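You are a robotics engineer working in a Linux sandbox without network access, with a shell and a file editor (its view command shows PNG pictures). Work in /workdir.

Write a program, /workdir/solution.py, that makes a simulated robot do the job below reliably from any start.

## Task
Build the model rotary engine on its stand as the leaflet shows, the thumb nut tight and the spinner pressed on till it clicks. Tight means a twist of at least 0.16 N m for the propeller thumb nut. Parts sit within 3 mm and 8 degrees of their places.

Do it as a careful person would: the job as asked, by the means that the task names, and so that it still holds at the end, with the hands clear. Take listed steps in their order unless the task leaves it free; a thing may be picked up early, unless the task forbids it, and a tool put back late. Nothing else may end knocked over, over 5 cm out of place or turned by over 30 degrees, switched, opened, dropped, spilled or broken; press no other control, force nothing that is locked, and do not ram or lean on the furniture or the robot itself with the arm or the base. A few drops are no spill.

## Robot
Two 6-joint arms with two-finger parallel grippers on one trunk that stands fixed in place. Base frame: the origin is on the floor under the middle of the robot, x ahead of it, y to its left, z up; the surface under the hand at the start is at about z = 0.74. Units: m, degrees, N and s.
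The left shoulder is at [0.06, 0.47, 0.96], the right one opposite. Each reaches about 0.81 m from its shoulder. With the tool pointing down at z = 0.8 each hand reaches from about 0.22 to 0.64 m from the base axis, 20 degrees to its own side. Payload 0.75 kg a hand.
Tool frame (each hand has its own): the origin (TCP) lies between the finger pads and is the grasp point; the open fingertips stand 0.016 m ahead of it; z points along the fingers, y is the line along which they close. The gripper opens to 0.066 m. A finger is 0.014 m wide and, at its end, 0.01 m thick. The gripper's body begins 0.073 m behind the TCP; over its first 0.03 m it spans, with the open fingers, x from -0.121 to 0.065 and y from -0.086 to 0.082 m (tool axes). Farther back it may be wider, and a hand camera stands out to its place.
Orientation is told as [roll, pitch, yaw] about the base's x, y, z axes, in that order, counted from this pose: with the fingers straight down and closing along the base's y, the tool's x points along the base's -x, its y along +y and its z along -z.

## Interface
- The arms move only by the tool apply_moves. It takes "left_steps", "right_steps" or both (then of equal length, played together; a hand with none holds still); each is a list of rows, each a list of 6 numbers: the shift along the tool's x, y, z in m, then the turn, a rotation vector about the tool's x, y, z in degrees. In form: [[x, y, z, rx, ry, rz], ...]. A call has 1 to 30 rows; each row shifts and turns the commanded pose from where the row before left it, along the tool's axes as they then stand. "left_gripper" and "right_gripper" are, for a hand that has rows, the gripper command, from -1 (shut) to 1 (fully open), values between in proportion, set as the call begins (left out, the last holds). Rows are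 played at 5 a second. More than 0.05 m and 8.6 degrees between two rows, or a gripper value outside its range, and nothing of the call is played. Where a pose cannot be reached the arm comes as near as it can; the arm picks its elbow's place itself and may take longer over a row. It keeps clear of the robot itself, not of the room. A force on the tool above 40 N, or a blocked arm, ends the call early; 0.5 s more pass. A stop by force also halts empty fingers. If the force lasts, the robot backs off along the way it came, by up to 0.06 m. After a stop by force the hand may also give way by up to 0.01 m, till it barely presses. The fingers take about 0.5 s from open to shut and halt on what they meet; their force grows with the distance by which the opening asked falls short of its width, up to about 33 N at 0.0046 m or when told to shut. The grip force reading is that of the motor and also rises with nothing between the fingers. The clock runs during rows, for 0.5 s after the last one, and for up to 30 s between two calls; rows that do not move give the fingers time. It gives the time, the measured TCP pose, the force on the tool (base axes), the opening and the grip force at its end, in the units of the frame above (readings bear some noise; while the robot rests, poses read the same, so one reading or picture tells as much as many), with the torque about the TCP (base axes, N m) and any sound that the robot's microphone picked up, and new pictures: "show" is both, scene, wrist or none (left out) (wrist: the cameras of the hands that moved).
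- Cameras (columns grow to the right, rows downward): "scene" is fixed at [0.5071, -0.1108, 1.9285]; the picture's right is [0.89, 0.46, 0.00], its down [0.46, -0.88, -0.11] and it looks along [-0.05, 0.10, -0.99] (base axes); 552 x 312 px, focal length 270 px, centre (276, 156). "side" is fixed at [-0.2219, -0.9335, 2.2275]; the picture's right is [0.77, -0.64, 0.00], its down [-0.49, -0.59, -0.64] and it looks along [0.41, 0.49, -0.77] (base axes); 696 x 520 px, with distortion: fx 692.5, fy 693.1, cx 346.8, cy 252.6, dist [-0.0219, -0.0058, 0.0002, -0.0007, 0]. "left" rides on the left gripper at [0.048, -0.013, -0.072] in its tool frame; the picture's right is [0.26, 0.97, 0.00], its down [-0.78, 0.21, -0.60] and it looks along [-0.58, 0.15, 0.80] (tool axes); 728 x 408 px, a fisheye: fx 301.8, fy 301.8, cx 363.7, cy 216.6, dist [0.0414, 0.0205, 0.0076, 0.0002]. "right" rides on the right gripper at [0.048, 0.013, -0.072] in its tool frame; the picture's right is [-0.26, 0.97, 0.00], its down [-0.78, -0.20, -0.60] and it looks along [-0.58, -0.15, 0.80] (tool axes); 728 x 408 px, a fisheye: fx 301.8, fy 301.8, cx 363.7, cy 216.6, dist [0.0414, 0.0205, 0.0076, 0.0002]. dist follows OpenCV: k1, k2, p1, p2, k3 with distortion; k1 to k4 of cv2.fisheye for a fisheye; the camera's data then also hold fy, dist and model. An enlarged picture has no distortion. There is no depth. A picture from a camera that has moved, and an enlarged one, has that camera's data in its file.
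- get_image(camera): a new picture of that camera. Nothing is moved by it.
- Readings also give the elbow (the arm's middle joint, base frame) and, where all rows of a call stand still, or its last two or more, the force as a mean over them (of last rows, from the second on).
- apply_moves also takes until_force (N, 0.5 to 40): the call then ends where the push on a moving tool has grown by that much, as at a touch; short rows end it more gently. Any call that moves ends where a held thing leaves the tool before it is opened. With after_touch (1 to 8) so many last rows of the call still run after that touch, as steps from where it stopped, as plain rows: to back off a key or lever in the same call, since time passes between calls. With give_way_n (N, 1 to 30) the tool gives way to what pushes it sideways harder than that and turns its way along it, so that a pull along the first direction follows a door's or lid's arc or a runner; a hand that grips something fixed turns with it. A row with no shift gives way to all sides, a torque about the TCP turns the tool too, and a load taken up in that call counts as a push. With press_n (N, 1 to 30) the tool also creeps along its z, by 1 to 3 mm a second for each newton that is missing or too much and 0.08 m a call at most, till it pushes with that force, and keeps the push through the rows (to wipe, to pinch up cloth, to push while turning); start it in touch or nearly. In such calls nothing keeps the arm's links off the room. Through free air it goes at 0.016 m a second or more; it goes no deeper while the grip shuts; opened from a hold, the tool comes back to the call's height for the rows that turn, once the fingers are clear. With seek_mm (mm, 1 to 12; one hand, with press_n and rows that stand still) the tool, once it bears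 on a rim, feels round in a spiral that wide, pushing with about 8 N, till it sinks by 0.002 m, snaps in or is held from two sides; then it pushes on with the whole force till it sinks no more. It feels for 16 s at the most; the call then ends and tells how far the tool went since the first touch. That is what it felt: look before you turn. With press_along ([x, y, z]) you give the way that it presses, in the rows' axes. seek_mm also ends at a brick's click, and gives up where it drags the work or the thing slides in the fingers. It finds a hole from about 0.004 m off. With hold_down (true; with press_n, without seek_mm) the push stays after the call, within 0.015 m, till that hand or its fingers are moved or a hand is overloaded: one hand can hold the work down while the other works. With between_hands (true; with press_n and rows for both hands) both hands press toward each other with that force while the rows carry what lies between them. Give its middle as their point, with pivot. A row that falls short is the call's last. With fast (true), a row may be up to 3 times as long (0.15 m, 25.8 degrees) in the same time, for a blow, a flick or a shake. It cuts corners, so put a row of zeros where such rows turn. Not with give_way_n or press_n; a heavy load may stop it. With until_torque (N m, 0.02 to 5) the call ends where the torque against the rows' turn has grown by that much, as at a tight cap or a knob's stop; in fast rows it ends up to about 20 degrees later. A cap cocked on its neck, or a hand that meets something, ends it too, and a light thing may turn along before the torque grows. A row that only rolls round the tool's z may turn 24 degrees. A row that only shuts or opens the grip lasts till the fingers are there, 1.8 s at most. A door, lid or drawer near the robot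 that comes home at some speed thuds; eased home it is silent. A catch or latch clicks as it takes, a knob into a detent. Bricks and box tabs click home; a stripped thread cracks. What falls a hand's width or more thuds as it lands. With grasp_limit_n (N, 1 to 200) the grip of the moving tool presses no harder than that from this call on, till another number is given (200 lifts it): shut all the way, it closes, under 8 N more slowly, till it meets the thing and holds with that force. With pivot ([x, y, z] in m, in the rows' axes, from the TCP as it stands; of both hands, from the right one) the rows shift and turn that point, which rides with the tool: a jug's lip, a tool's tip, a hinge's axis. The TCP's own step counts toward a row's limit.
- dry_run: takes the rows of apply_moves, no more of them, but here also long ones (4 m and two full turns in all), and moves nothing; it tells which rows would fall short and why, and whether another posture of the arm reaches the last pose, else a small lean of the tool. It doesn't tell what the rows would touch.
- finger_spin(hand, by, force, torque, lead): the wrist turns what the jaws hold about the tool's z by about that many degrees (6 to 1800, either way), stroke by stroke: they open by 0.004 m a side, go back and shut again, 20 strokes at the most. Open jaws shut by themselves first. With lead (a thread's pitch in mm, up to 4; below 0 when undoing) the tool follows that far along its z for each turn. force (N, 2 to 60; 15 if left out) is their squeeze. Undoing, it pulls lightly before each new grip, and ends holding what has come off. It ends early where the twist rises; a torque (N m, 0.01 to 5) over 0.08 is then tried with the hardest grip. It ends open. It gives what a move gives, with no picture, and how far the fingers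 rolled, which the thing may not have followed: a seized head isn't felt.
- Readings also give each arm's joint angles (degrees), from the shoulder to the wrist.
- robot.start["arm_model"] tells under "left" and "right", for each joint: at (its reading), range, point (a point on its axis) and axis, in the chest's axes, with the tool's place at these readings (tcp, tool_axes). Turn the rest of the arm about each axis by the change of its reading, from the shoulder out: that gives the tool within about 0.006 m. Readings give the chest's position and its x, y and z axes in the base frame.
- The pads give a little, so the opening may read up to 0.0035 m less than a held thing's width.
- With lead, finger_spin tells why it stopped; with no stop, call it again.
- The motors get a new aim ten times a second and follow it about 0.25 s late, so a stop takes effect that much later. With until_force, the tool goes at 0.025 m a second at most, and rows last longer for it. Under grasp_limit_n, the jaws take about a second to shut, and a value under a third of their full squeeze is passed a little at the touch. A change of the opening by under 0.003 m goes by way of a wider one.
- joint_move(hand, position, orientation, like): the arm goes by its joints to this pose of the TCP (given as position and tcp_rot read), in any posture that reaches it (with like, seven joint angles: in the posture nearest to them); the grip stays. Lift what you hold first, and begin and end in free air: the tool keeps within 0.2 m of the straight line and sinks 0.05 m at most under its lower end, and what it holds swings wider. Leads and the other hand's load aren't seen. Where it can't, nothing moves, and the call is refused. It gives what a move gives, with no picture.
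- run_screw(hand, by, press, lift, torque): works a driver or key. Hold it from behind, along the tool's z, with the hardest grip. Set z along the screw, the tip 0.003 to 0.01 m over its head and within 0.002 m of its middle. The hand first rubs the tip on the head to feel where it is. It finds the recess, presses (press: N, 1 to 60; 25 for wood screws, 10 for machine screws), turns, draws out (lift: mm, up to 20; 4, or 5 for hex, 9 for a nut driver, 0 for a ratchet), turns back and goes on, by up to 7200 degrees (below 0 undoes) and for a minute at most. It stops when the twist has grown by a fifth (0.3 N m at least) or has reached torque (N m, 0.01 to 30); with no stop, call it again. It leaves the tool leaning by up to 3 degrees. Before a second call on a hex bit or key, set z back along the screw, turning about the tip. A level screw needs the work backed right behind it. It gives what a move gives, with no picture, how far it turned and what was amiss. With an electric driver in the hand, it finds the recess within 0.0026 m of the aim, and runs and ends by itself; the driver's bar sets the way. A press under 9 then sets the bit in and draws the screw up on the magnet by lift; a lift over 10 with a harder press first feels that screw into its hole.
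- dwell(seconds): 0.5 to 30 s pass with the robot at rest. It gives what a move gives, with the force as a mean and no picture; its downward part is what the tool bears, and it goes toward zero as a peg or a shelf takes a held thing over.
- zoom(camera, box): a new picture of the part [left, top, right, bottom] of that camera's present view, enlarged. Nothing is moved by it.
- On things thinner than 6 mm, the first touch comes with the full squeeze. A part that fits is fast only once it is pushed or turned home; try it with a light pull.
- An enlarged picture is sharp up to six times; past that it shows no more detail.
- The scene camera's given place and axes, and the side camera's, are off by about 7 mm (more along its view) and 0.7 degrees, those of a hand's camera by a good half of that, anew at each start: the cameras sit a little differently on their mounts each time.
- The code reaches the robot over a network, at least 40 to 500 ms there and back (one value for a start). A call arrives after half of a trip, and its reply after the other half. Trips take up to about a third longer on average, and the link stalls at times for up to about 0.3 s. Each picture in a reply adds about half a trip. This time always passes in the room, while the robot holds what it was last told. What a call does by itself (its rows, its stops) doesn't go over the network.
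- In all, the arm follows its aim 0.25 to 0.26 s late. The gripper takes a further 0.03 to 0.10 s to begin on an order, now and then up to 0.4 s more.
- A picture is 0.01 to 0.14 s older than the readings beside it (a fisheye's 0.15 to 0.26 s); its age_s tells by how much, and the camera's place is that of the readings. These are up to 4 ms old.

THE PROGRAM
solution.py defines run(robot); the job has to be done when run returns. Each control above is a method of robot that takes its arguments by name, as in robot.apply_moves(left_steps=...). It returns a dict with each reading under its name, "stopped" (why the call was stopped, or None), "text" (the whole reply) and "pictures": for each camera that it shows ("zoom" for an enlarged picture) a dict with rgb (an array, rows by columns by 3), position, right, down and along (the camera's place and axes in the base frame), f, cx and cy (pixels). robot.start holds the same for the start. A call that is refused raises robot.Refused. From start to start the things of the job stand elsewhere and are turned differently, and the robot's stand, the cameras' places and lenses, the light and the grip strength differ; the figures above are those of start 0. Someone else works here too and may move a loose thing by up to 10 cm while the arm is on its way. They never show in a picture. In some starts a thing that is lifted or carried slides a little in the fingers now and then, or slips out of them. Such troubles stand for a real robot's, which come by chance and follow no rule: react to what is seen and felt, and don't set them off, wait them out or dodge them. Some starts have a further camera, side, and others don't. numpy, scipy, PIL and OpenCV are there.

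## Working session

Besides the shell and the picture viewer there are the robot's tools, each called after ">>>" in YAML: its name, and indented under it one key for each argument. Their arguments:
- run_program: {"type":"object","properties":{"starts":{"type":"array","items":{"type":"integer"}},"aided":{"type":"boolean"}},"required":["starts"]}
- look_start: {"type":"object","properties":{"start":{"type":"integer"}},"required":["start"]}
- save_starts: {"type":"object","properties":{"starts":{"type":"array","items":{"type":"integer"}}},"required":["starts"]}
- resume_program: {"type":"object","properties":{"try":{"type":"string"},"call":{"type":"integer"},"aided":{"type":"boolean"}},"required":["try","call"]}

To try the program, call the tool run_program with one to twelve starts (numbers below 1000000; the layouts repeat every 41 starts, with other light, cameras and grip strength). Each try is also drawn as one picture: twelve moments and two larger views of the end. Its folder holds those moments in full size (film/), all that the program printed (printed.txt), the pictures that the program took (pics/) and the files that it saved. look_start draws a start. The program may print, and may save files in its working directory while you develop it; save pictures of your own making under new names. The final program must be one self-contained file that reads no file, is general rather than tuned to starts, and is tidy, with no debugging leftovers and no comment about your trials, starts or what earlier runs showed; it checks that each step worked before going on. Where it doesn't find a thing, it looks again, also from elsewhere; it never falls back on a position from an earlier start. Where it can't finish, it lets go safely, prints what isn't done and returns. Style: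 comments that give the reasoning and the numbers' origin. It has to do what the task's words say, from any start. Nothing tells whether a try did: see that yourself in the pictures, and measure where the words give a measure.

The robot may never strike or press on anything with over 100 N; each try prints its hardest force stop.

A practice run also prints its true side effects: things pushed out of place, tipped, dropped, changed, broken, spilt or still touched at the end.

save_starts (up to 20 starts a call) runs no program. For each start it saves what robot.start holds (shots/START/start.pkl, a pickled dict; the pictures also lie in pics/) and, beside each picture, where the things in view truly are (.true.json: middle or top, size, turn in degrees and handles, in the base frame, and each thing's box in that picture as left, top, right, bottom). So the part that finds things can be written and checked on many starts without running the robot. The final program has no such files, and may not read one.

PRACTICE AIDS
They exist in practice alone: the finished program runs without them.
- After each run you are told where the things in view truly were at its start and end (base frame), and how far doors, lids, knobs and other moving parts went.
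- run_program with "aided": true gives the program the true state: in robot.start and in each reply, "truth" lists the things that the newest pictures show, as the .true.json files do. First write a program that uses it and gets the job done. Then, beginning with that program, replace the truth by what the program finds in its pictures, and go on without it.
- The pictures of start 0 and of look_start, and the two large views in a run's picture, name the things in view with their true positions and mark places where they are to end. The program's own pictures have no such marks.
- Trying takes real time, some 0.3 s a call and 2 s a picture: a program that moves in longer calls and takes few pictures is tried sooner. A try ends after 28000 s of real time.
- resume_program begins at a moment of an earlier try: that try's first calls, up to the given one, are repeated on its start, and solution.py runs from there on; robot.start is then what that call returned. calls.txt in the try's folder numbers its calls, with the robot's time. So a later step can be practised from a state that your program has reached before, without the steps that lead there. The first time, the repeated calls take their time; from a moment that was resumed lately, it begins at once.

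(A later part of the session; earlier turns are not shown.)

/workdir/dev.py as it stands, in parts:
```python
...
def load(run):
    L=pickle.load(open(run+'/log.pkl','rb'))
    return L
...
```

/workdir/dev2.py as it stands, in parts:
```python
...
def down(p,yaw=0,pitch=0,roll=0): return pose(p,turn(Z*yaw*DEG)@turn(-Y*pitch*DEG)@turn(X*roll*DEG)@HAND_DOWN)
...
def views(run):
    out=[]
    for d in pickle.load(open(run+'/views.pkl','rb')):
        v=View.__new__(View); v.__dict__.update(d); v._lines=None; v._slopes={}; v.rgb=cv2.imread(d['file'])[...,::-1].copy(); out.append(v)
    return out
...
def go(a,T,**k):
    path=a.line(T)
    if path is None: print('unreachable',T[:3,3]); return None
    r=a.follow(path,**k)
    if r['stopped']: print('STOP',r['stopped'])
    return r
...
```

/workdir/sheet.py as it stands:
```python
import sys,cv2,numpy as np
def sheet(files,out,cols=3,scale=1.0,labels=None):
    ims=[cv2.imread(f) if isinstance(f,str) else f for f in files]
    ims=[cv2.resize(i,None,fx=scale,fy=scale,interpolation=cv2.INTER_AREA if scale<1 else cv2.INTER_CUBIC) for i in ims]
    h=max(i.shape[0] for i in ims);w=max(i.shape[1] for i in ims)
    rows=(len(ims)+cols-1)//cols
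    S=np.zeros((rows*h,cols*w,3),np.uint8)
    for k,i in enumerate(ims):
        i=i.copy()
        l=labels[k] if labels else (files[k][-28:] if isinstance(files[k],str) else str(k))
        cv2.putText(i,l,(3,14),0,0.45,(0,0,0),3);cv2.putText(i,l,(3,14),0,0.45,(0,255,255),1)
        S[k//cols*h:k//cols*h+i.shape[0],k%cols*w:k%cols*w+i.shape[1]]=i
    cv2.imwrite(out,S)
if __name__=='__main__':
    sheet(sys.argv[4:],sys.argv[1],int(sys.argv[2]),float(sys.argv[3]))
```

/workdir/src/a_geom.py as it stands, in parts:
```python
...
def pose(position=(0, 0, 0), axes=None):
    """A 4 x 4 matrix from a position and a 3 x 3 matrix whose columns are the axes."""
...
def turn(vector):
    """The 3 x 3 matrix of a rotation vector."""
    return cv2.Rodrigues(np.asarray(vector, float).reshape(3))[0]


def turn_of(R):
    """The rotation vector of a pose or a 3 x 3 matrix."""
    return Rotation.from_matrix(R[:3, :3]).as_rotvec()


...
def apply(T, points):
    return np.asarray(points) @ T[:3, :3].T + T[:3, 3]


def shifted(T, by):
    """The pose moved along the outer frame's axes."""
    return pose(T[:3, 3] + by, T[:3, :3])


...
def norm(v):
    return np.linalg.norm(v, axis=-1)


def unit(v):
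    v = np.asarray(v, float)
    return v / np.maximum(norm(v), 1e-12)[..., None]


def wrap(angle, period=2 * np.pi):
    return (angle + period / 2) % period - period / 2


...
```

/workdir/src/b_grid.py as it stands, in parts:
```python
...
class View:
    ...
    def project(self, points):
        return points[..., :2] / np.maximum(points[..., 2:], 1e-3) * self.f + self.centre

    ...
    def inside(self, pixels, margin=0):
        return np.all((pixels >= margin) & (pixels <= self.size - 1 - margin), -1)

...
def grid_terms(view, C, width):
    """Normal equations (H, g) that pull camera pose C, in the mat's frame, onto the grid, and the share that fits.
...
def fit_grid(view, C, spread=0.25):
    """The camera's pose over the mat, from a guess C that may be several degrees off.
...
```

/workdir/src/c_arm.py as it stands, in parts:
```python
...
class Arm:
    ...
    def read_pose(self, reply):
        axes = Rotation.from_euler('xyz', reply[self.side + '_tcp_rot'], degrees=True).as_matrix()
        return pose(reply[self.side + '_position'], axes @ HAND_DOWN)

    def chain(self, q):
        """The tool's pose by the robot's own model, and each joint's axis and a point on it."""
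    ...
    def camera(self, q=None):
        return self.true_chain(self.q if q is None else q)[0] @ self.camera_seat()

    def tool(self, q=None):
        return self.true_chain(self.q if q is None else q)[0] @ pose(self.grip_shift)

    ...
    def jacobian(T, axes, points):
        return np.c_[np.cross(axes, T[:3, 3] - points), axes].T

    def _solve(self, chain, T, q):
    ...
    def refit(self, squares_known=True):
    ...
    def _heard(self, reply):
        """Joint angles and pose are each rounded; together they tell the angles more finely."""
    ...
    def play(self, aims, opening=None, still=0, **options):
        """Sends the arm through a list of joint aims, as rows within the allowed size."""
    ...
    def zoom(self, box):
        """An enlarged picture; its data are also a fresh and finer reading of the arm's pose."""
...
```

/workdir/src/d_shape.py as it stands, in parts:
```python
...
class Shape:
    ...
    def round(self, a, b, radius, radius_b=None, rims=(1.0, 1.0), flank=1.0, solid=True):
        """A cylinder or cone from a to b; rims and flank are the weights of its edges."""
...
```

```bash
cd /workdir; cat > solution.py <<'E'
import sys,time; sys.path.insert(0,'/workdir')
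from dev2 import *
def run(robot):
    out=open('log.txt','w')
    def P(*a): print(*a,file=out,flush=True)
    mat=pose([0,0,0.749]); L,R=Arm(robot,'left',mat),Arm(robot,'right',mat); log=[]
    for a,sg in((L,1),(R,-1)):
        p=[0.25,sg*0.42,1.0]; r=robot.joint_move(hand=a.side,position=p,orientation=[0,0,0]); a._heard(r)
        a.command=pose(p,HAND_DOWN); a.aim=a._solve(a.chain,a.command,a.q); a.slack[1]=-1.1*DEG
    a=L; T=down([0.45,0.25,0.12],-30,0); go(a,T,still=3); D=np.array([1,0,1,1,1,1])*DEG; U=np.r_[[MM]*3,[DEG]*3]
    for i in range(12):
        r=a.play([a.aim+D*0.3],still=3); q=a.q.copy(); v=a.zoom([258,0,513,260]); C=fit_grid(v,v.pose)
        if i==0: C0=inv(v.pose)@C
        C=fit_grid(v,v.pose@C0)
        P((a.aim-q)/DEG,(v.q-q)/DEG,gap(v.pose@C0,C)/U)
    go(a,down([0.45,0.25,0.25],-30,0),still=3)
    for row in ([0,0.00004,0,0,0,0],[0,0.00006,0,0,0,0],[0,0.00014,0,0,0,0],[0,0.00044,0,0,0,0],[0,0,0,0,0,0.014],[0,0,0,0,0,0.044],[0,0,0,0,0,0.14]):
        r=robot.apply_moves(left_steps=[[x*10 for x in row]]*3); A=a.read_pose(r)
        for k in range(4): r=robot.apply_moves(left_steps=[row]*30)
        S=inv(A)@a.read_pose(r); P(np.array(row)*120*[1e3,1e3,1e3,1,1,1],S[:3,3]/MM,turn_of(S)/DEG)
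        robot.apply_moves(left_steps=[[-x*15 for x in row]]*10)
E
```

```text
(no output)
```

>>> run_program:
  starts: [8]
  aided: true

```text
start 8: the program ran to its end; ended at 251 s after 70 calls; force stops 0; side effects: none; picture: runs/012_start8/film.png
truly, at the start (base frame, m): mounting ring middle [0.615, 0.284, 0.755], turned 8.0 degrees; intake pipe ring middle [0.566, 0.526, 0.757], turned -173.0 degrees; crankcase middle [0.607, 0.001, 0.759], turned -94.0 degrees; finned cylinder middle [0.346, 0.535, 0.763], turned 89.0 degrees; finned cylinder middle [0.52, 0.264, 0.763], turned 151.0 degrees; finned cylinder middle [0.501, 0.33, 0.763], turned 38.0 degrees; finned cylinder middle [0.427, 0.503, 0.763], turned -153.0 degrees; finned cylinder middle [0.341, 0.433, 0.763], turned 11.0 degrees; finned cylinder middle [0.389, 0.239, 0.763], turned -75.0 degrees; finned cylinder middle [0.439, 0.588, 0.753], turned 114.0 degrees; finned cylinder middle [0.513, 0.387, 0.763], turned -12.0 degrees; finned cylinder middle [0.629, 0.386, 0.763], turned 73.0 degrees; crankcase cover middle [0.329, -0.269, 0.754], turned -150.0 degrees; push rod ring middle [0.635, -0.231, 0.756], turned -144.0 degrees; propeller boss middle [0.388, -0.017, 0.754], turned 16.0 degrees; wooden propeller middle [0.333, 0.208, 0.757], turned 88.0 degrees
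truly, at the end (base frame, m): mounting ring middle [0.615, 0.284, 0.755], turned 8.0 degrees; intake pipe ring middle [0.566, 0.526, 0.757], turned -173.0 degrees; crankcase middle [0.607, 0.001, 0.759], turned -94.0 degrees; finned cylinder middle [0.346, 0.535, 0.763], turned 89.0 degrees; finned cylinder middle [0.52, 0.264, 0.763], turned 151.0 degrees; finned cylinder middle [0.501, 0.33, 0.763], turned 38.0 degrees; finned cylinder middle [0.427, 0.503, 0.763], turned -153.0 degrees; finned cylinder middle [0.341, 0.433, 0.763], turned 11.0 degrees; finned cylinder middle [0.389, 0.239, 0.763], turned -75.0 degrees; finned cylinder middle [0.439, 0.588, 0.753], turned 114.0 degrees; finned cylinder middle [0.513, 0.387, 0.763], turned -12.0 degrees; finned cylinder middle [0.629, 0.386, 0.763], turned 73.0 degrees; crankcase cover middle [0.329, -0.269, 0.754], turned -150.0 degrees; push rod ring middle [0.635, -0.231, 0.756], turned -144.0 degrees; propeller boss middle [0.388, -0.017, 0.754], turned 16.0 degrees; wooden propeller middle [0.333, 0.208, 0.757], turned 88.0 degrees
```

```bash
cd /workdir; cat runs/012_start8/log.txt; tail -5 runs/012_start8/calls.txt | cut -c1-300
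```

```text
[ 0.03 -0.2  -0.78  0.2   0.25 -0.27] [-0.05 -0.11  0.17  0.02 -0.05 -0.06] [ 0. -0.  0.  0.  0.  0.]
[ 0.09 -0.23 -0.43  0.14  0.27 -0.06] [-0.01 -0.06  0.14  0.05 -0.1  -0.05] [-0.    0.28  0.3  -0.01  0.01  0.01]
[ 0.19 -0.29 -0.09  0.11  0.04  0.21] [-0.01 -0.08  0.11  0.01 -0.03 -0.05] [-0.13  0.31  0.01 -0.04  0.01  0.  ]
[ 0.24 -0.33  0.1   0.05  0.13  0.31] [-0.01 -0.09  0.16 -0.01 -0.07 -0.05] [-0.11  0.28  0.18 -0.03  0.02  0.  ]
[ 0.25 -0.34 -0.14 -0.01  0.44  0.1 ] [-0.01 -0.13  0.23 -0.03 -0.07  0.03] [ 0.23  0.23  0.19 -0.08  0.05 -0.02]
[ 0.2  -0.36  0.04 -0.08  0.52  0.2 ] [-0.02 -0.04  0.1  -0.02 -0.04  0.03] [-0.09  0.38  0.18 -0.1   0.03 -0.01]
[ 0.16 -0.39  0.06  0.16  0.26  0.24] [ 0.   -0.08  0.15 -0.04 -0.05  0.02] [ 0.09  0.22  0.16 -0.12  0.07 -0.02]
[ 0.2  -0.4  -0.18  0.05  0.43 -0.01] [ 0.03 -0.05  0.1  -0.02 -0.1   0.02] [ 0.01  0.3   0.28 -0.09  0.12 -0.03]
[ 0.27 -0.44  0.08  0.03  0.37  0.24] [ 0.03 -0.1   0.17 -0.03 -0.07  0.04] [ 0.1   0.12  0.27 -0.12  0.09 -0.03]
[ 0.22 -0.47  0.    0.03  0.25  0.32] [ 0.   -0.11  0.14  0.04  0.    0.03] [ 0.09  0.39  0.04 -0.13  0.09 -0.04]
[ 0.23 -0.52  0.15 -0.06  0.37  0.5 ] [ 0.01 -0.11  0.19  0.01 -0.05  0.01] [ 0.01  0.36  0.28 -0.17  0.05 -0.04]
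[ 0.16 -0.52  0.32  0.1   0.08  0.08] [-0.03 -0.11  0.2   0.   -0.06 -0.01] [ 0.03  0.12  0.17 -0.19  0.08 -0.03]
[0.  4.8 0.  0.  0.  0. ] [-0.62  2.12 -6.88] [-0.1  -0.8  -0.11]
[0.  7.2 0.  0.  0.  0. ] [ 0.55 11.2  -2.23] [-0.  -0.3 -0.1]
[ 0.  16.8  0.   0.   0.   0. ] [ 0.41 12.19 -1.51] [ 0.  -0.2  0.1]
[ 0.  52.8  0.   0.   0.   0. ] [ 1.82 47.81 -3.98] [ 0.   -0.6   0.09]
[0.   0.   0.   0.   0.   1.68] [ 0.02 -0.12 -1.1 ] [-0.18 -0.02  1.1 ]
[0.   0.   0.   0.   0.   5.28] [ 0.12 -0.53 -0.71] [ 0.17 -0.09  4.7 ]
[ 0.   0.   0.   0.   0.  16.8] [ 0.88 -0.46 -0.53] [ 0.12  0.14 16.51]
66 227.9 s apply_moves
67 234.8 s apply_moves
68 241.5 s apply_moves
69 248.2 s apply_moves
70 251.0 s apply_moves
```

```bash
cd /workdir
cat > solution.py <<'E'
import sys,time; sys.path.insert(0,'/workdir')
from dev2 import *
def run(robot):
    out=open('log.txt','w')
    def P(*a): print(*a,file=out,flush=True)
    mat=pose([0,0,0.749]); L,R=Arm(robot,'left',mat),Arm(robot,'right',mat); log=[]
    for a,sg in((L,1),(R,-1)):
        p=[0.25,sg*0.42,1.0]; r=robot.joint_move(hand=a.side,position=p,orientation=[0,0,0]); a._heard(r)
        a.command=pose(p,HAND_DOWN); a.aim=a._solve(a.chain,a.command,a.q); a.slack[1]=-1.1*DEG
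    a=L; T=down([0.48,0.05,0.25],-45,25); go(a,T,still=3)
    def series(name,rows,**k):
        Q=[]
        for row in rows: r=robot.apply_moves(left_steps=row if isinstance(row[0],list) else [row],**k); a._heard(r); Q.append(a.q/DEG)
        Q=np.array(Q); P(name)
        for j in (0,2,3,4,5): P(j,' '.join('%3d'%round(100*x) for x in np.diff(Q[:,j])))
    y=lambda d:[0,d*MM,0,0,0,0]
    series('alt .5',[y(.5*(-1)**i) for i in range(24)])
    series('run .3',[y(.3) for i in range(40)])
    series('alt 1.5',[y(1.5*(-1)**i) for i in range(24)])
    series('alt 4',[y(4*(-1)**i) for i in range(16)])
    series('run .8',[y(.8) for i in range(30)])
    series('roll .3',[[0,0,0,0,0,.3] for i in range(30)])
    series('outback 5',[[y(5),y(-5)] for i in range(12)])
E
```

```text
(no output)
```

>>> run_program:
  starts: [8]
  aided: true

```text
start 8: the program ran to its end; ended at 175 s after 179 calls; force stops 0; side effects: none; picture: runs/013_start8/film.png
truly, at the start (base frame, m): mounting ring middle [0.615, 0.284, 0.755], turned 8.0 degrees; intake pipe ring middle [0.566, 0.526, 0.757], turned -173.0 degrees; crankcase middle [0.607, 0.001, 0.759], turned -94.0 degrees; finned cylinder middle [0.346, 0.535, 0.763], turned 89.0 degrees; finned cylinder middle [0.52, 0.264, 0.763], turned 151.0 degrees; finned cylinder middle [0.501, 0.33, 0.763], turned 38.0 degrees; finned cylinder middle [0.427, 0.503, 0.763], turned -153.0 degrees; finned cylinder middle [0.341, 0.433, 0.763], turned 11.0 degrees; finned cylinder middle [0.389, 0.239, 0.763], turned -75.0 degrees; finned cylinder middle [0.439, 0.588, 0.753], turned 114.0 degrees; finned cylinder middle [0.513, 0.387, 0.763], turned -12.0 degrees; finned cylinder middle [0.629, 0.386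, 0.763], turned 73.0 degrees; crankcase cover middle [0.329, -0.269, 0.754], turned -150.0 degrees; push rod ring middle [0.635, -0.231, 0.756], turned -144.0 degrees; propeller boss middle [0.388, -0.017, 0.754], turned 16.0 degrees; wooden propeller middle [0.333, 0.208, 0.757], turned 88.0 degrees
truly, at the end (base frame, m): mounting ring middle [0.615, 0.284, 0.755], turned 8.0 degrees; intake pipe ring middle [0.566, 0.526, 0.757], turned -173.0 degrees; crankcase middle [0.607, 0.001, 0.759], turned -94.0 degrees; finned cylinder middle [0.346, 0.535, 0.763], turned 89.0 degrees; finned cylinder middle [0.52, 0.264, 0.763], turned 151.0 degrees; finned cylinder middle [0.501, 0.33, 0.763], turned 38.0 degrees; finned cylinder middle [0.427, 0.503, 0.763], turned -153.0 degrees; finned cylinder middle [0.341, 0.433, 0.763], turned 11.0 degrees; finned cylinder middle [0.389, 0.239, 0.763], turned -75.0 degrees; finned cylinder middle [0.439, 0.588, 0.753], turned 114.0 degrees; finned cylinder middle [0.513, 0.387, 0.763], turned -12.0 degrees; finned cylinder middle [0.629, 0.386, 0.763], turned 73.0 degrees; crankcase cover middle [0.329, -0.269, 0.754], turned -150.0 degrees; push rod ring middle [0.635, -0.231, 0.756], turned -144.0 degrees; propeller boss middle [0.388, -0.017, 0.754], turned 16.0 degrees; wooden propeller middle [0.333, 0.208, 0.757], turned 88.0 degrees
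```

```bash
cd /workdir; cat runs/013_start8/log.txt
```

```text
alt .5
0   1   0   0  -1   1   0   1   1   4   1   0   0  -1   1   1   0   1   0  -3   1   0   0   0
2 -16 -16  -6   0  -5  -6  -2  -8  -3  -9  -2  -5  -1  -3   1  -4  -5   0  -3  -5  -3   7   0
3   0   0   0  -2   0   0   0   0   1   0   0   4   0   0   0   0   0   0   0   0   0   0   0
4  -3   3   3   0   4   2   1   1  -1   8  -1   3  -1   1   0   4   4   0   0   3   4  -3   0
5   1   0   0   0   0   0   0   0   2   0   0  -1   0   0   0   0   0   0  -1   0   0   0   0
run .3
0   0   0   0   1  -1  -1  -1  -5  -1  -1  -3  -1  -1   0 -15  -1  -2  -1  -1  -6  -3  -1  -6  -1  -6  -4  -3  -2  -2  -2  -3  -4  -9  -1  -1  -4  -1  -1 -12
2   0   0  -1   0   0   1  -7   0  -5   0   1   1   1  -1  -1  -1  -3   0  -5   6   0  -5  -1   0   2   4   0  -8  -1   3   2   6   3  -1  -5   0   2   0  -1
3   0   0   0  -2   0   0   0   8   0   0   1   0   0   0   0   0   0   0   0  -2   0   0   3   0   2  -1   7   0   4   1   1   1   6   0   0   1   0   2   7
4   0   0   2   0   0   1   4   0   4   0  -1   0  -1   2  -1  -1   1   0   3  -2   0   3  -1  -1   1  -1   0   5  -1   1   0  -4   2  -1   3   0   0  -3  -1
5   0   0   0  -9  -1   0   0 -14   0  -1  -7   0  -1   0 -21   0  -1  -1   0  -8  -1   0  -8   0  -8  -2  -8  -1  -2  -1  -6  -2 -10   0   0  -2   0  -6 -12
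alt 1.5
0  -1   0  -1  -1   0   0  -1   0   0   0   0   0  -1   1  -1  -1   0   0  -1   0   0   1  -1
2  -1   0  -6  -5   0   0  -1   0   0   0   0   0   1  -1   1  -5   0   0  -1   0   0  -2  -1
3   0   0   0   0   0   0   0   0   0   0   0   0   0   0   0   0   0   0   0   0   0   0   0
4  -1   0   5   4   0   0   0   0   0   0   0   0   0  -1   1  -2   0   0  -1   0   0   5  -1
5   0   5   0   0   0   0   0   0   0   0   0   0   0   0   0   0   0   0   0   0   0   0   0
alt 4
0   8  -5  -2  -4   9 -10   9 -10   8  -3   0   3   0   0   0
2   0  -1  -6  -1  -1  -1   0  -1   2   1   1   1  -1   1  -1
3   2  -3   0   3   0  -1   0  -1   2  -3   2  -4   4  -4   4
4   2  -1  -1   0   0  -1   0  -1   0   0   2   1  -1   1  -1
5  18 -11   4 -12  19 -19  19 -19  13 -10   9   2  -1   1  -1
run .8
0   1   0  -1  -1 -13  -7 -16  -1 -16  -6  -9  -2 -17  -4 -16  -1 -13 -10 -10  -1 -15 -13  -2 -15  -9  -1 -19  -3  -5
2  -1   0   0   0   0   1   0  -3   1   0   2  -1   0  -1   2   0   1  -5  -1  -2  -4  -3  -1   1  -4  -1  -1  -1  -9
3   0   0   2  -4   3   6   4   0  10   1   7   0  10  -1  10   0   3   7   2   0  10   2  -1  10   2   0   9   1   5
4  -1   0   0   0   3   1   0   4   0   0   1  -1   0  -1   1   0   1  -3   7   0  -2  -3   2   2  -1   0   2   0   8
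5   0   0  -6   0 -21  -4 -18  -1 -19  -8 -11  -1 -20  -2 -15  -1 -17 -11 -10   0 -23 -11  -1 -19  -9  -1 -21  -7  -3
roll .3
0 -16   1  -1   1   1  -1  -3   0   2   0   0  -1   0   1   0   0   1   1   0   0   0   0   2  -1  -2  -1   0   1  -2
2   1   3   1  -4  -1   2  -5  -1  -1   1  -1  -1   4   3  -4   0   1  -5   2  -2  -3  -4   9  -1  -1  -1  24   1 -28
3  38 -26   7 -26  19  11 -23   2 -10  32   0   0   0 -22   0   0  -5   0  25 -20   0  -7  -3  34 -24   0   3   0   8
4  -2   5  -3   6   1   0   5   0  -4  24 -11  -1 -28   1   3   0   0   4   2  21   0   0 -26  -4  11   0 -28   0  69
5 -68 -37 -12 -27 -51  -3 -30  -5 -45 -65 -43   0 -38 -33   0   0 -89   0 -49 -30   0 -27 -32 -60 -34   0 -97   1 -42
outback 5
0  -2   0   6   0  -4  -5   1   0  -1   1  -1
2 -26  -4  -2   0   0   7   1   0  -1  -5  -1
3   1   0  -2   0   3   5   0   0   0   0   0
4  11   4  -1   0   0  -3  -2   0  -1   3   0
5   0   0   8   0  -7  -3   0   0   0   0   0
```

```bash
cd /workdir; cat > t3.py <<'E'
from dev2 import *
class Rb: pass
def arms(run):
    rb=Rb(); rb.start=pickle.load(open(run,'rb')); mat=pose([0,0,0.749]); return {s:Arm(rb,s,mat) for s in('left','right')}
def orth(M): u,_,vt=np.linalg.svd(M); return u@vt
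def gs(M,order):
    a,b,c=order; A=unit(M[:,a]); B=unit(M[:,b]-A*(A@M[:,b])); O=np.zeros((3,3)); O[:,a]=A; O[:,b]=B; O[:,c]=np.cross(O[:,(c+1)%3],O[:,(c+2)%3]); return O
Ro=Rotation
H={'none':lambda R:R,'mat2':lambda R:orth(R.round(2)),'quat2':lambda R:Ro.from_quat(Ro.from_matrix(R).as_quat().round(2)).as_matrix(),
'quat3':lambda R:Ro.from_quat(Ro.from_matrix(R).as_quat().round(3)).as_matrix(),
'rotv2':lambda R:turn(turn_of(R).round(2)),'rotv2h':lambda R:turn(turn_of(R@HAND_DOWN).round(2))@HAND_DOWN}
for st in (0.5,0.01/DEG,1): H['eul%.2f'%st]=lambda R,st=st:Ro.from_euler('xyz',(Ro.from_matrix(R@HAND_DOWN).as_euler('xyz',degrees=True)/st).round()*st,degrees=True).as_matrix()@HAND_DOWN
for o in((2,1,0),(2,0,1),(0,1,2)): H['gs%s'%(o,)]=lambda R,o=o:gs(R.round(2),o)
for s in(4,8):
  A=arms('runs/008_start%d/start.pkl'%s); log=pickle.load(open('runs/009_start%d/log.pkl'%s,'rb')); n=len(log)//4
  for name,h in H.items():
    out=[]
    for k in range(3):
        L=log[k*n:(k+1)*n]; a=A[L[0][0]]; D=[]
        for l in L:
            T=a.chain(l[3])[0]; T=pose(T[:3,3].round(3) if name!='none' else T[:3,3],h(T[:3,:3])); D.append((a._solve(a.chain,T,l[3])-l[4])/DEG)
        D=np.array(D); out.append(np.r_[D[8:17].std(0)+D[27:36].std(0)][[0,3,4,5]]/2)
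    print(s,'%-12s'%name,*out)
E
python3 t3.py
```

```text
4 none         [0.08 0.11 0.13 0.18] [0.06 0.12 0.07 0.23] [0.07 0.14 0.18 0.24]
4 mat2         [0.11 0.21 0.18 0.26] [0.09 0.21 0.18 0.32] [0.09 0.2  0.19 0.25]
4 quat2        [0.11 0.31 0.37 0.4 ] [0.14 0.35 0.55 0.51] [0.22 0.44 0.42 0.64]
4 quat3        [0.08 0.1  0.15 0.19] [0.08 0.15 0.1  0.25] [0.1  0.15 0.17 0.27]
4 rotv2        [0.1  0.19 0.23 0.23] [0.1  0.25 0.35 0.36] [0.13 0.19 0.31 0.31]
4 rotv2h       [0.13 0.24 0.21 0.3 ] [0.07 0.21 0.35 0.32] [0.13 0.24 0.22 0.43]
4 eul0.50      [0.13 0.25 0.14 0.36] [0.1  0.24 0.11 0.32] [0.11 0.24 0.19 0.33]
4 eul0.57      [0.12 0.24 0.26 0.31] [0.1  0.33 0.31 0.43] [0.09 0.24 0.22 0.31]
4 eul1.00      [0.17 0.38 0.47 0.55] [0.12 0.47 0.51 0.53] [0.17 0.34 0.33 0.47]
4 gs(2, 1, 0)  [0.11 0.23 0.2  0.26] [0.11 0.32 0.28 0.38] [0.14 0.29 0.24 0.39]
4 gs(2, 0, 1)  [0.11 0.23 0.2  0.29] [0.11 0.32 0.28 0.37] [0.14 0.29 0.24 0.41]
4 gs(0, 1, 2)  [0.12 0.25 0.26 0.3 ] [0.09 0.27 0.32 0.35] [0.09 0.23 0.22 0.25]
8 none         [0.04 0.12 0.09 0.14] [0.06 0.13 0.1  0.22] [0.08 0.23 0.1  0.26]
8 mat2         [0.08 0.21 0.13 0.29] [0.07 0.17 0.22 0.26] [0.12 0.31 0.18 0.37]
8 quat2        [0.15 0.32 0.45 0.45] [0.11 0.39 0.5  0.3 ] [0.22 0.57 0.44 0.72]
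8 quat3        [0.07 0.13 0.11 0.16] [0.06 0.12 0.12 0.19] [0.1  0.22 0.13 0.29]
8 rotv2        [0.08 0.21 0.22 0.25] [0.09 0.24 0.34 0.26] [0.15 0.31 0.33 0.43]
8 rotv2h       [0.1  0.27 0.21 0.32] [0.09 0.3  0.32 0.37] [0.12 0.29 0.15 0.41]
8 eul0.50      [0.08 0.19 0.11 0.26] [0.08 0.24 0.11 0.32] [0.14 0.31 0.13 0.37]
8 eul0.57      [0.09 0.23 0.21 0.31] [0.09 0.31 0.33 0.39] [0.14 0.38 0.23 0.45]
8 eul1.00      [0.15 0.42 0.41 0.61] [0.15 0.48 0.47 0.57] [0.19 0.35 0.32 0.43]
8 gs(2, 1, 0)  [0.1  0.24 0.17 0.3 ] [0.08 0.21 0.34 0.26] [0.14 0.31 0.22 0.36]
8 gs(2, 0, 1)  [0.1  0.24 0.17 0.32] [0.08 0.21 0.34 0.28] [0.14 0.31 0.22 0.42]
8 gs(0, 1, 2)  [0.09 0.23 0.21 0.33] [0.09 0.3  0.31 0.37] [0.14 0.38 0.23 0.46]
```

```bash
cd /workdir
cat > t4.py <<'E'
from dev2 import *
from sheet import sheet
class Rb: pass
def arms(run):
    rb=Rb(); rb.start=pickle.load(open(run,'rb')); mat=pose([0,0,0.749]); return {s:Arm(rb,s,mat) for s in('left','right')}
def mosaic(V,z=0,res=1.0):
    x=np.arange(780,180,-res); y=np.arange(740,-560,-res); P=np.stack(np.broadcast_arrays(x[:,None],y[None,:],z),-1)*MM
    best=np.zeros(P.shape[:2]); im=np.zeros(P.shape[:2]+(3,),np.uint8)
    for v in V:
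        p=apply(inv(v.pose),P); px=v.project(p); d=v.pose[:3,3]-P; w=d[...,2]/norm(d)*v.inside(px,1)*(p[...,2]>0.05)
        t=apply(inv(v.tool)@v.pose,p); e=apply(inv(v.tool),v.pose[:3,3]); u=e+(t-e)*((0.017-e[2])/(t[...,2]-e[2]))[...,None]
        w=w*~((u[...,0]<0.012)&(np.abs(u[...,1])>0.028))
        o=cv2.remap(v.rgb,px.astype(np.float32),None,cv2.INTER_LINEAR); m=w>best; im[m]=o[m]; best[m]=w[m]
    return im[...,::-1].copy()
if __name__=='__main__':
  ims=[]
  for s in(4,8,14,30):
    A=arms('runs/008_start%d/start.pkl'%s); V=views('runs/008_start%d'%s); ph0=None
    for side,a in A.items():
        for v in V:
            if v.side==side:
                H=grid_terms(v,v.C,0.5)[0]/0.3**2; a.sightings.append((v.q,v.C,np.linalg.inv(H)+np.diag(np.r_[[0.2*MM]*3,[0.04*DEG]*3]**2)))
        a.refit(False)
        miss=np.array([gap(a.camera(q),C)[:2] for q,C,_ in a.sightings]); ph=np.angle(np.exp(2j*np.pi*miss/GRID).sum(0))/2/np.pi*GRID
        if ph0 is None: ph0=ph
        ph=ph0+wrap(ph-ph0,GRID)
        print(s,side,'phase',ph/MM,np.abs(wrap(miss-ph,GRID)).max(0)/MM,end=' ')
        a.sightings=[(q,shifted(C,np.r_[ph+wrap(m-ph,GRID)-m,0]),S) for (q,C,S),m in zip(a.sightings,miss)]; a.refit(); a.refit()
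        print(np.abs([gap(a.camera(q),C)/np.r_[[MM]*3,[DEG]*3] for q,C,_ in a.sightings]).max(0),a.errors[6:9]/MM)
    for v in V: v.pose=A[v.side].camera(v.q); v.tool=A[v.side].tool(v.q)
    ims.append(mosaic(V))
  sheet(ims[:3:2],'v/a.png',1,1.25)
E
python3 t4.py
```

```text
4 left phase [7.04 6.19] [7.99 6.3 ] [0.94 0.92 0.67 0.08 0.07 0.11] [ 6.77 12.25 -4.16]
4 right phase [9.77 8.35] [6.73 7.46] [ 5.05 14.05  7.35  2.42  1.58  0.32] [ 14.22  15.52 -31.95]
8 left phase [-2.99 -5.13] [1.31 1.15] [0.15 0.31 0.24 0.06 0.03 0.02] [-1.94 -4.31  0.3 ]
8 right phase [-2.07 -5.8 ] [2.02 1.09] [0.26 0.54 0.18 0.11 0.05 0.04] [-3.16 -6.52 -0.34]
14 left phase [ 1.95 -4.46] [2.26 2.09] [0.7  0.84 0.21 0.1  0.09 0.04] [ 2.27 -4.23  0.73]
14 right phase [ 2.25 -7.04] [1.88 2.71] [0.26 0.23 0.53 0.03 0.04 0.06] [ 5.05 -5.58 -0.2 ]
30 left phase [-0.64  8.16] [4.53 5.51] [5.1  6.84 0.94 0.78 0.72 0.36] [-1.94  6.59  1.05]
30 right phase [3.64 6.05] [1.19 0.59] [0.24 0.14 0.17 0.01 0.03 0.03] [ 4.14  6.62 -1.27]
```

View /workdir/v/a.png

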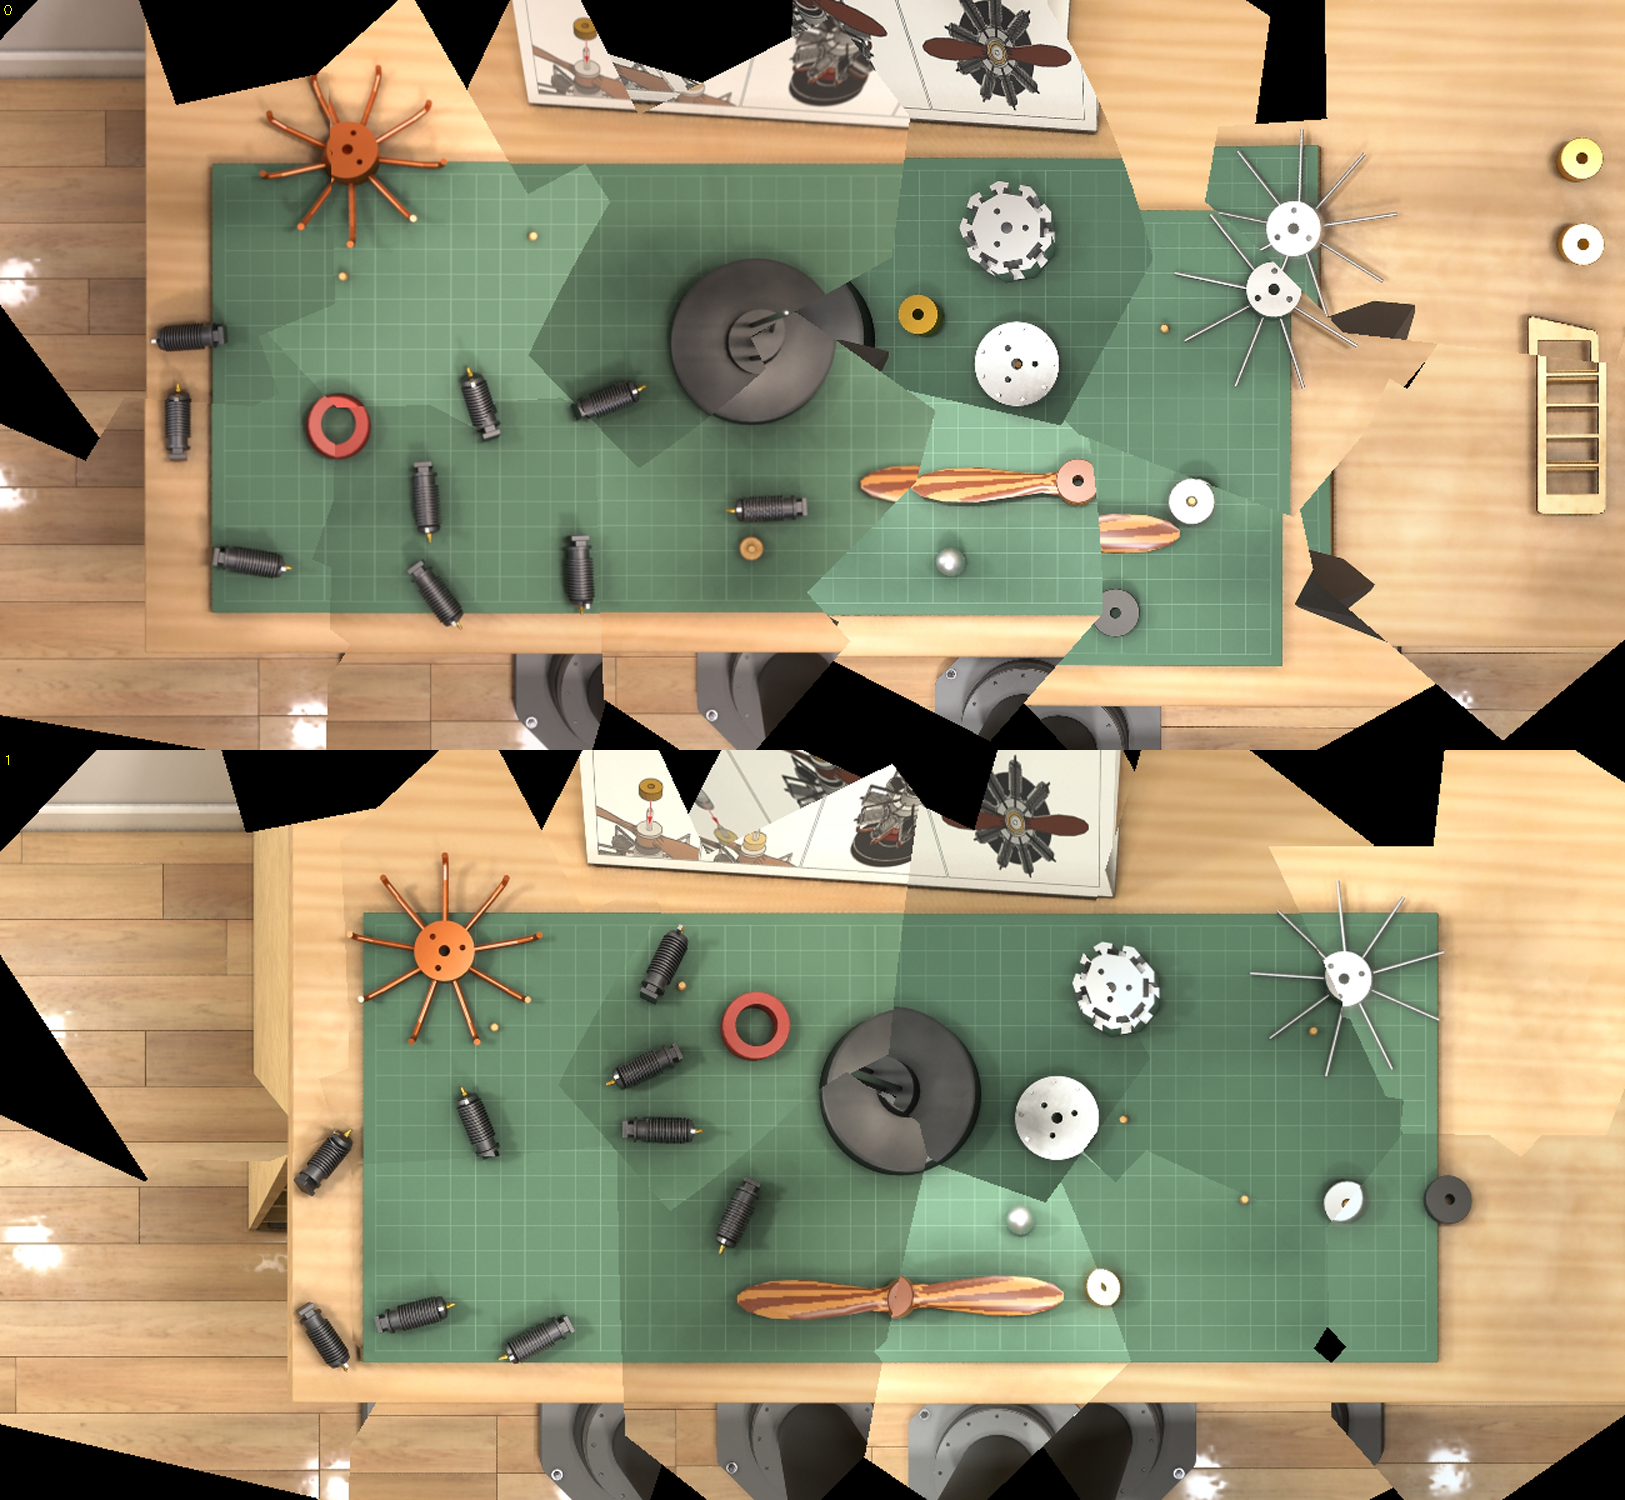

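```bash
cd /workdir; cat > t3.py <<'E'
from t4 import *
for s in(4,8):
  A=arms('runs/008_start%d/start.pkl'%s); log=pickle.load(open('runs/009_start%d/log.pkl'%s,'rb')); n=len(log)//4
  for k in range(3):
    L=log[k*n+1:(k+1)*n]; a=A[L[0][0]]
    tau=np.array([a.jacobian(*a.chain(l[4])).T@np.r_[l[5],l[6]] for l in L]); d=np.array([l[3]-l[4] for l in L])
    print(s,k,'kp',np.array([-np.polyfit(d[:,j],tau[:,j],1)[0] for j in range(6)]),'corr',np.array([np.corrcoef(d[:,j],tau[:,j])[0,1] for j in range(6)]),'tau range',tau.min(0),tau.max(0))
E
python3 t3.py
```

```text
4 0 kp [ 21.19  80.62 151.36  22.85  65.88   6.62] corr [-0.28 -0.95 -0.72 -0.51 -0.76 -0.68] tau range [-0.49 -1.45 -1.79 -0.28 -0.96 -0.09] [0.65 2.1  2.29 0.28 0.92 0.08]
4 1 kp [40.28 58.16 65.19 28.49 55.04  6.3 ] corr [-0.39 -0.69 -0.31 -0.65 -0.27 -0.68] tau range [-0.63 -2.21 -3.43 -0.28 -2.67 -0.11] [0.75 2.84 3.21 0.3  1.98 0.1 ]
4 2 kp [-10.21  67.1  145.57  19.45  47.06   0.29] corr [ 0.12 -0.93 -0.77 -0.62 -0.37 -0.03] tau range [-0.43 -1.33 -2.61 -0.18 -1.61 -0.09] [0.42 2.06 1.97 0.22 0.49 0.1 ]
8 0 kp [ 51.9   80.07 165.79  20.42  60.04   3.96] corr [-0.56 -0.92 -0.9  -0.55 -0.57 -0.27] tau range [-0.43 -1.74 -2.32 -0.21 -1.56 -0.08] [0.52 2.27 1.95 0.3  0.74 0.08]
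8 1 kp [ 63.13  74.32 115.46  12.73 154.37   4.9 ] corr [-0.45 -0.82 -0.47 -0.41 -0.64 -0.48] tau range [-0.9  -2.35 -3.08 -0.27 -2.04 -0.08] [0.84 3.4  3.27 0.3  1.89 0.08]
8 2 kp [ 35.03  72.56 168.6   17.66  83.17   2.64] corr [-0.35 -0.94 -0.87 -0.52 -0.61 -0.28] tau range [-0.37 -1.41 -2.54 -0.24 -1.31 -0.07] [0.33 1.82 2.31 0.25 0.77 0.08]
```

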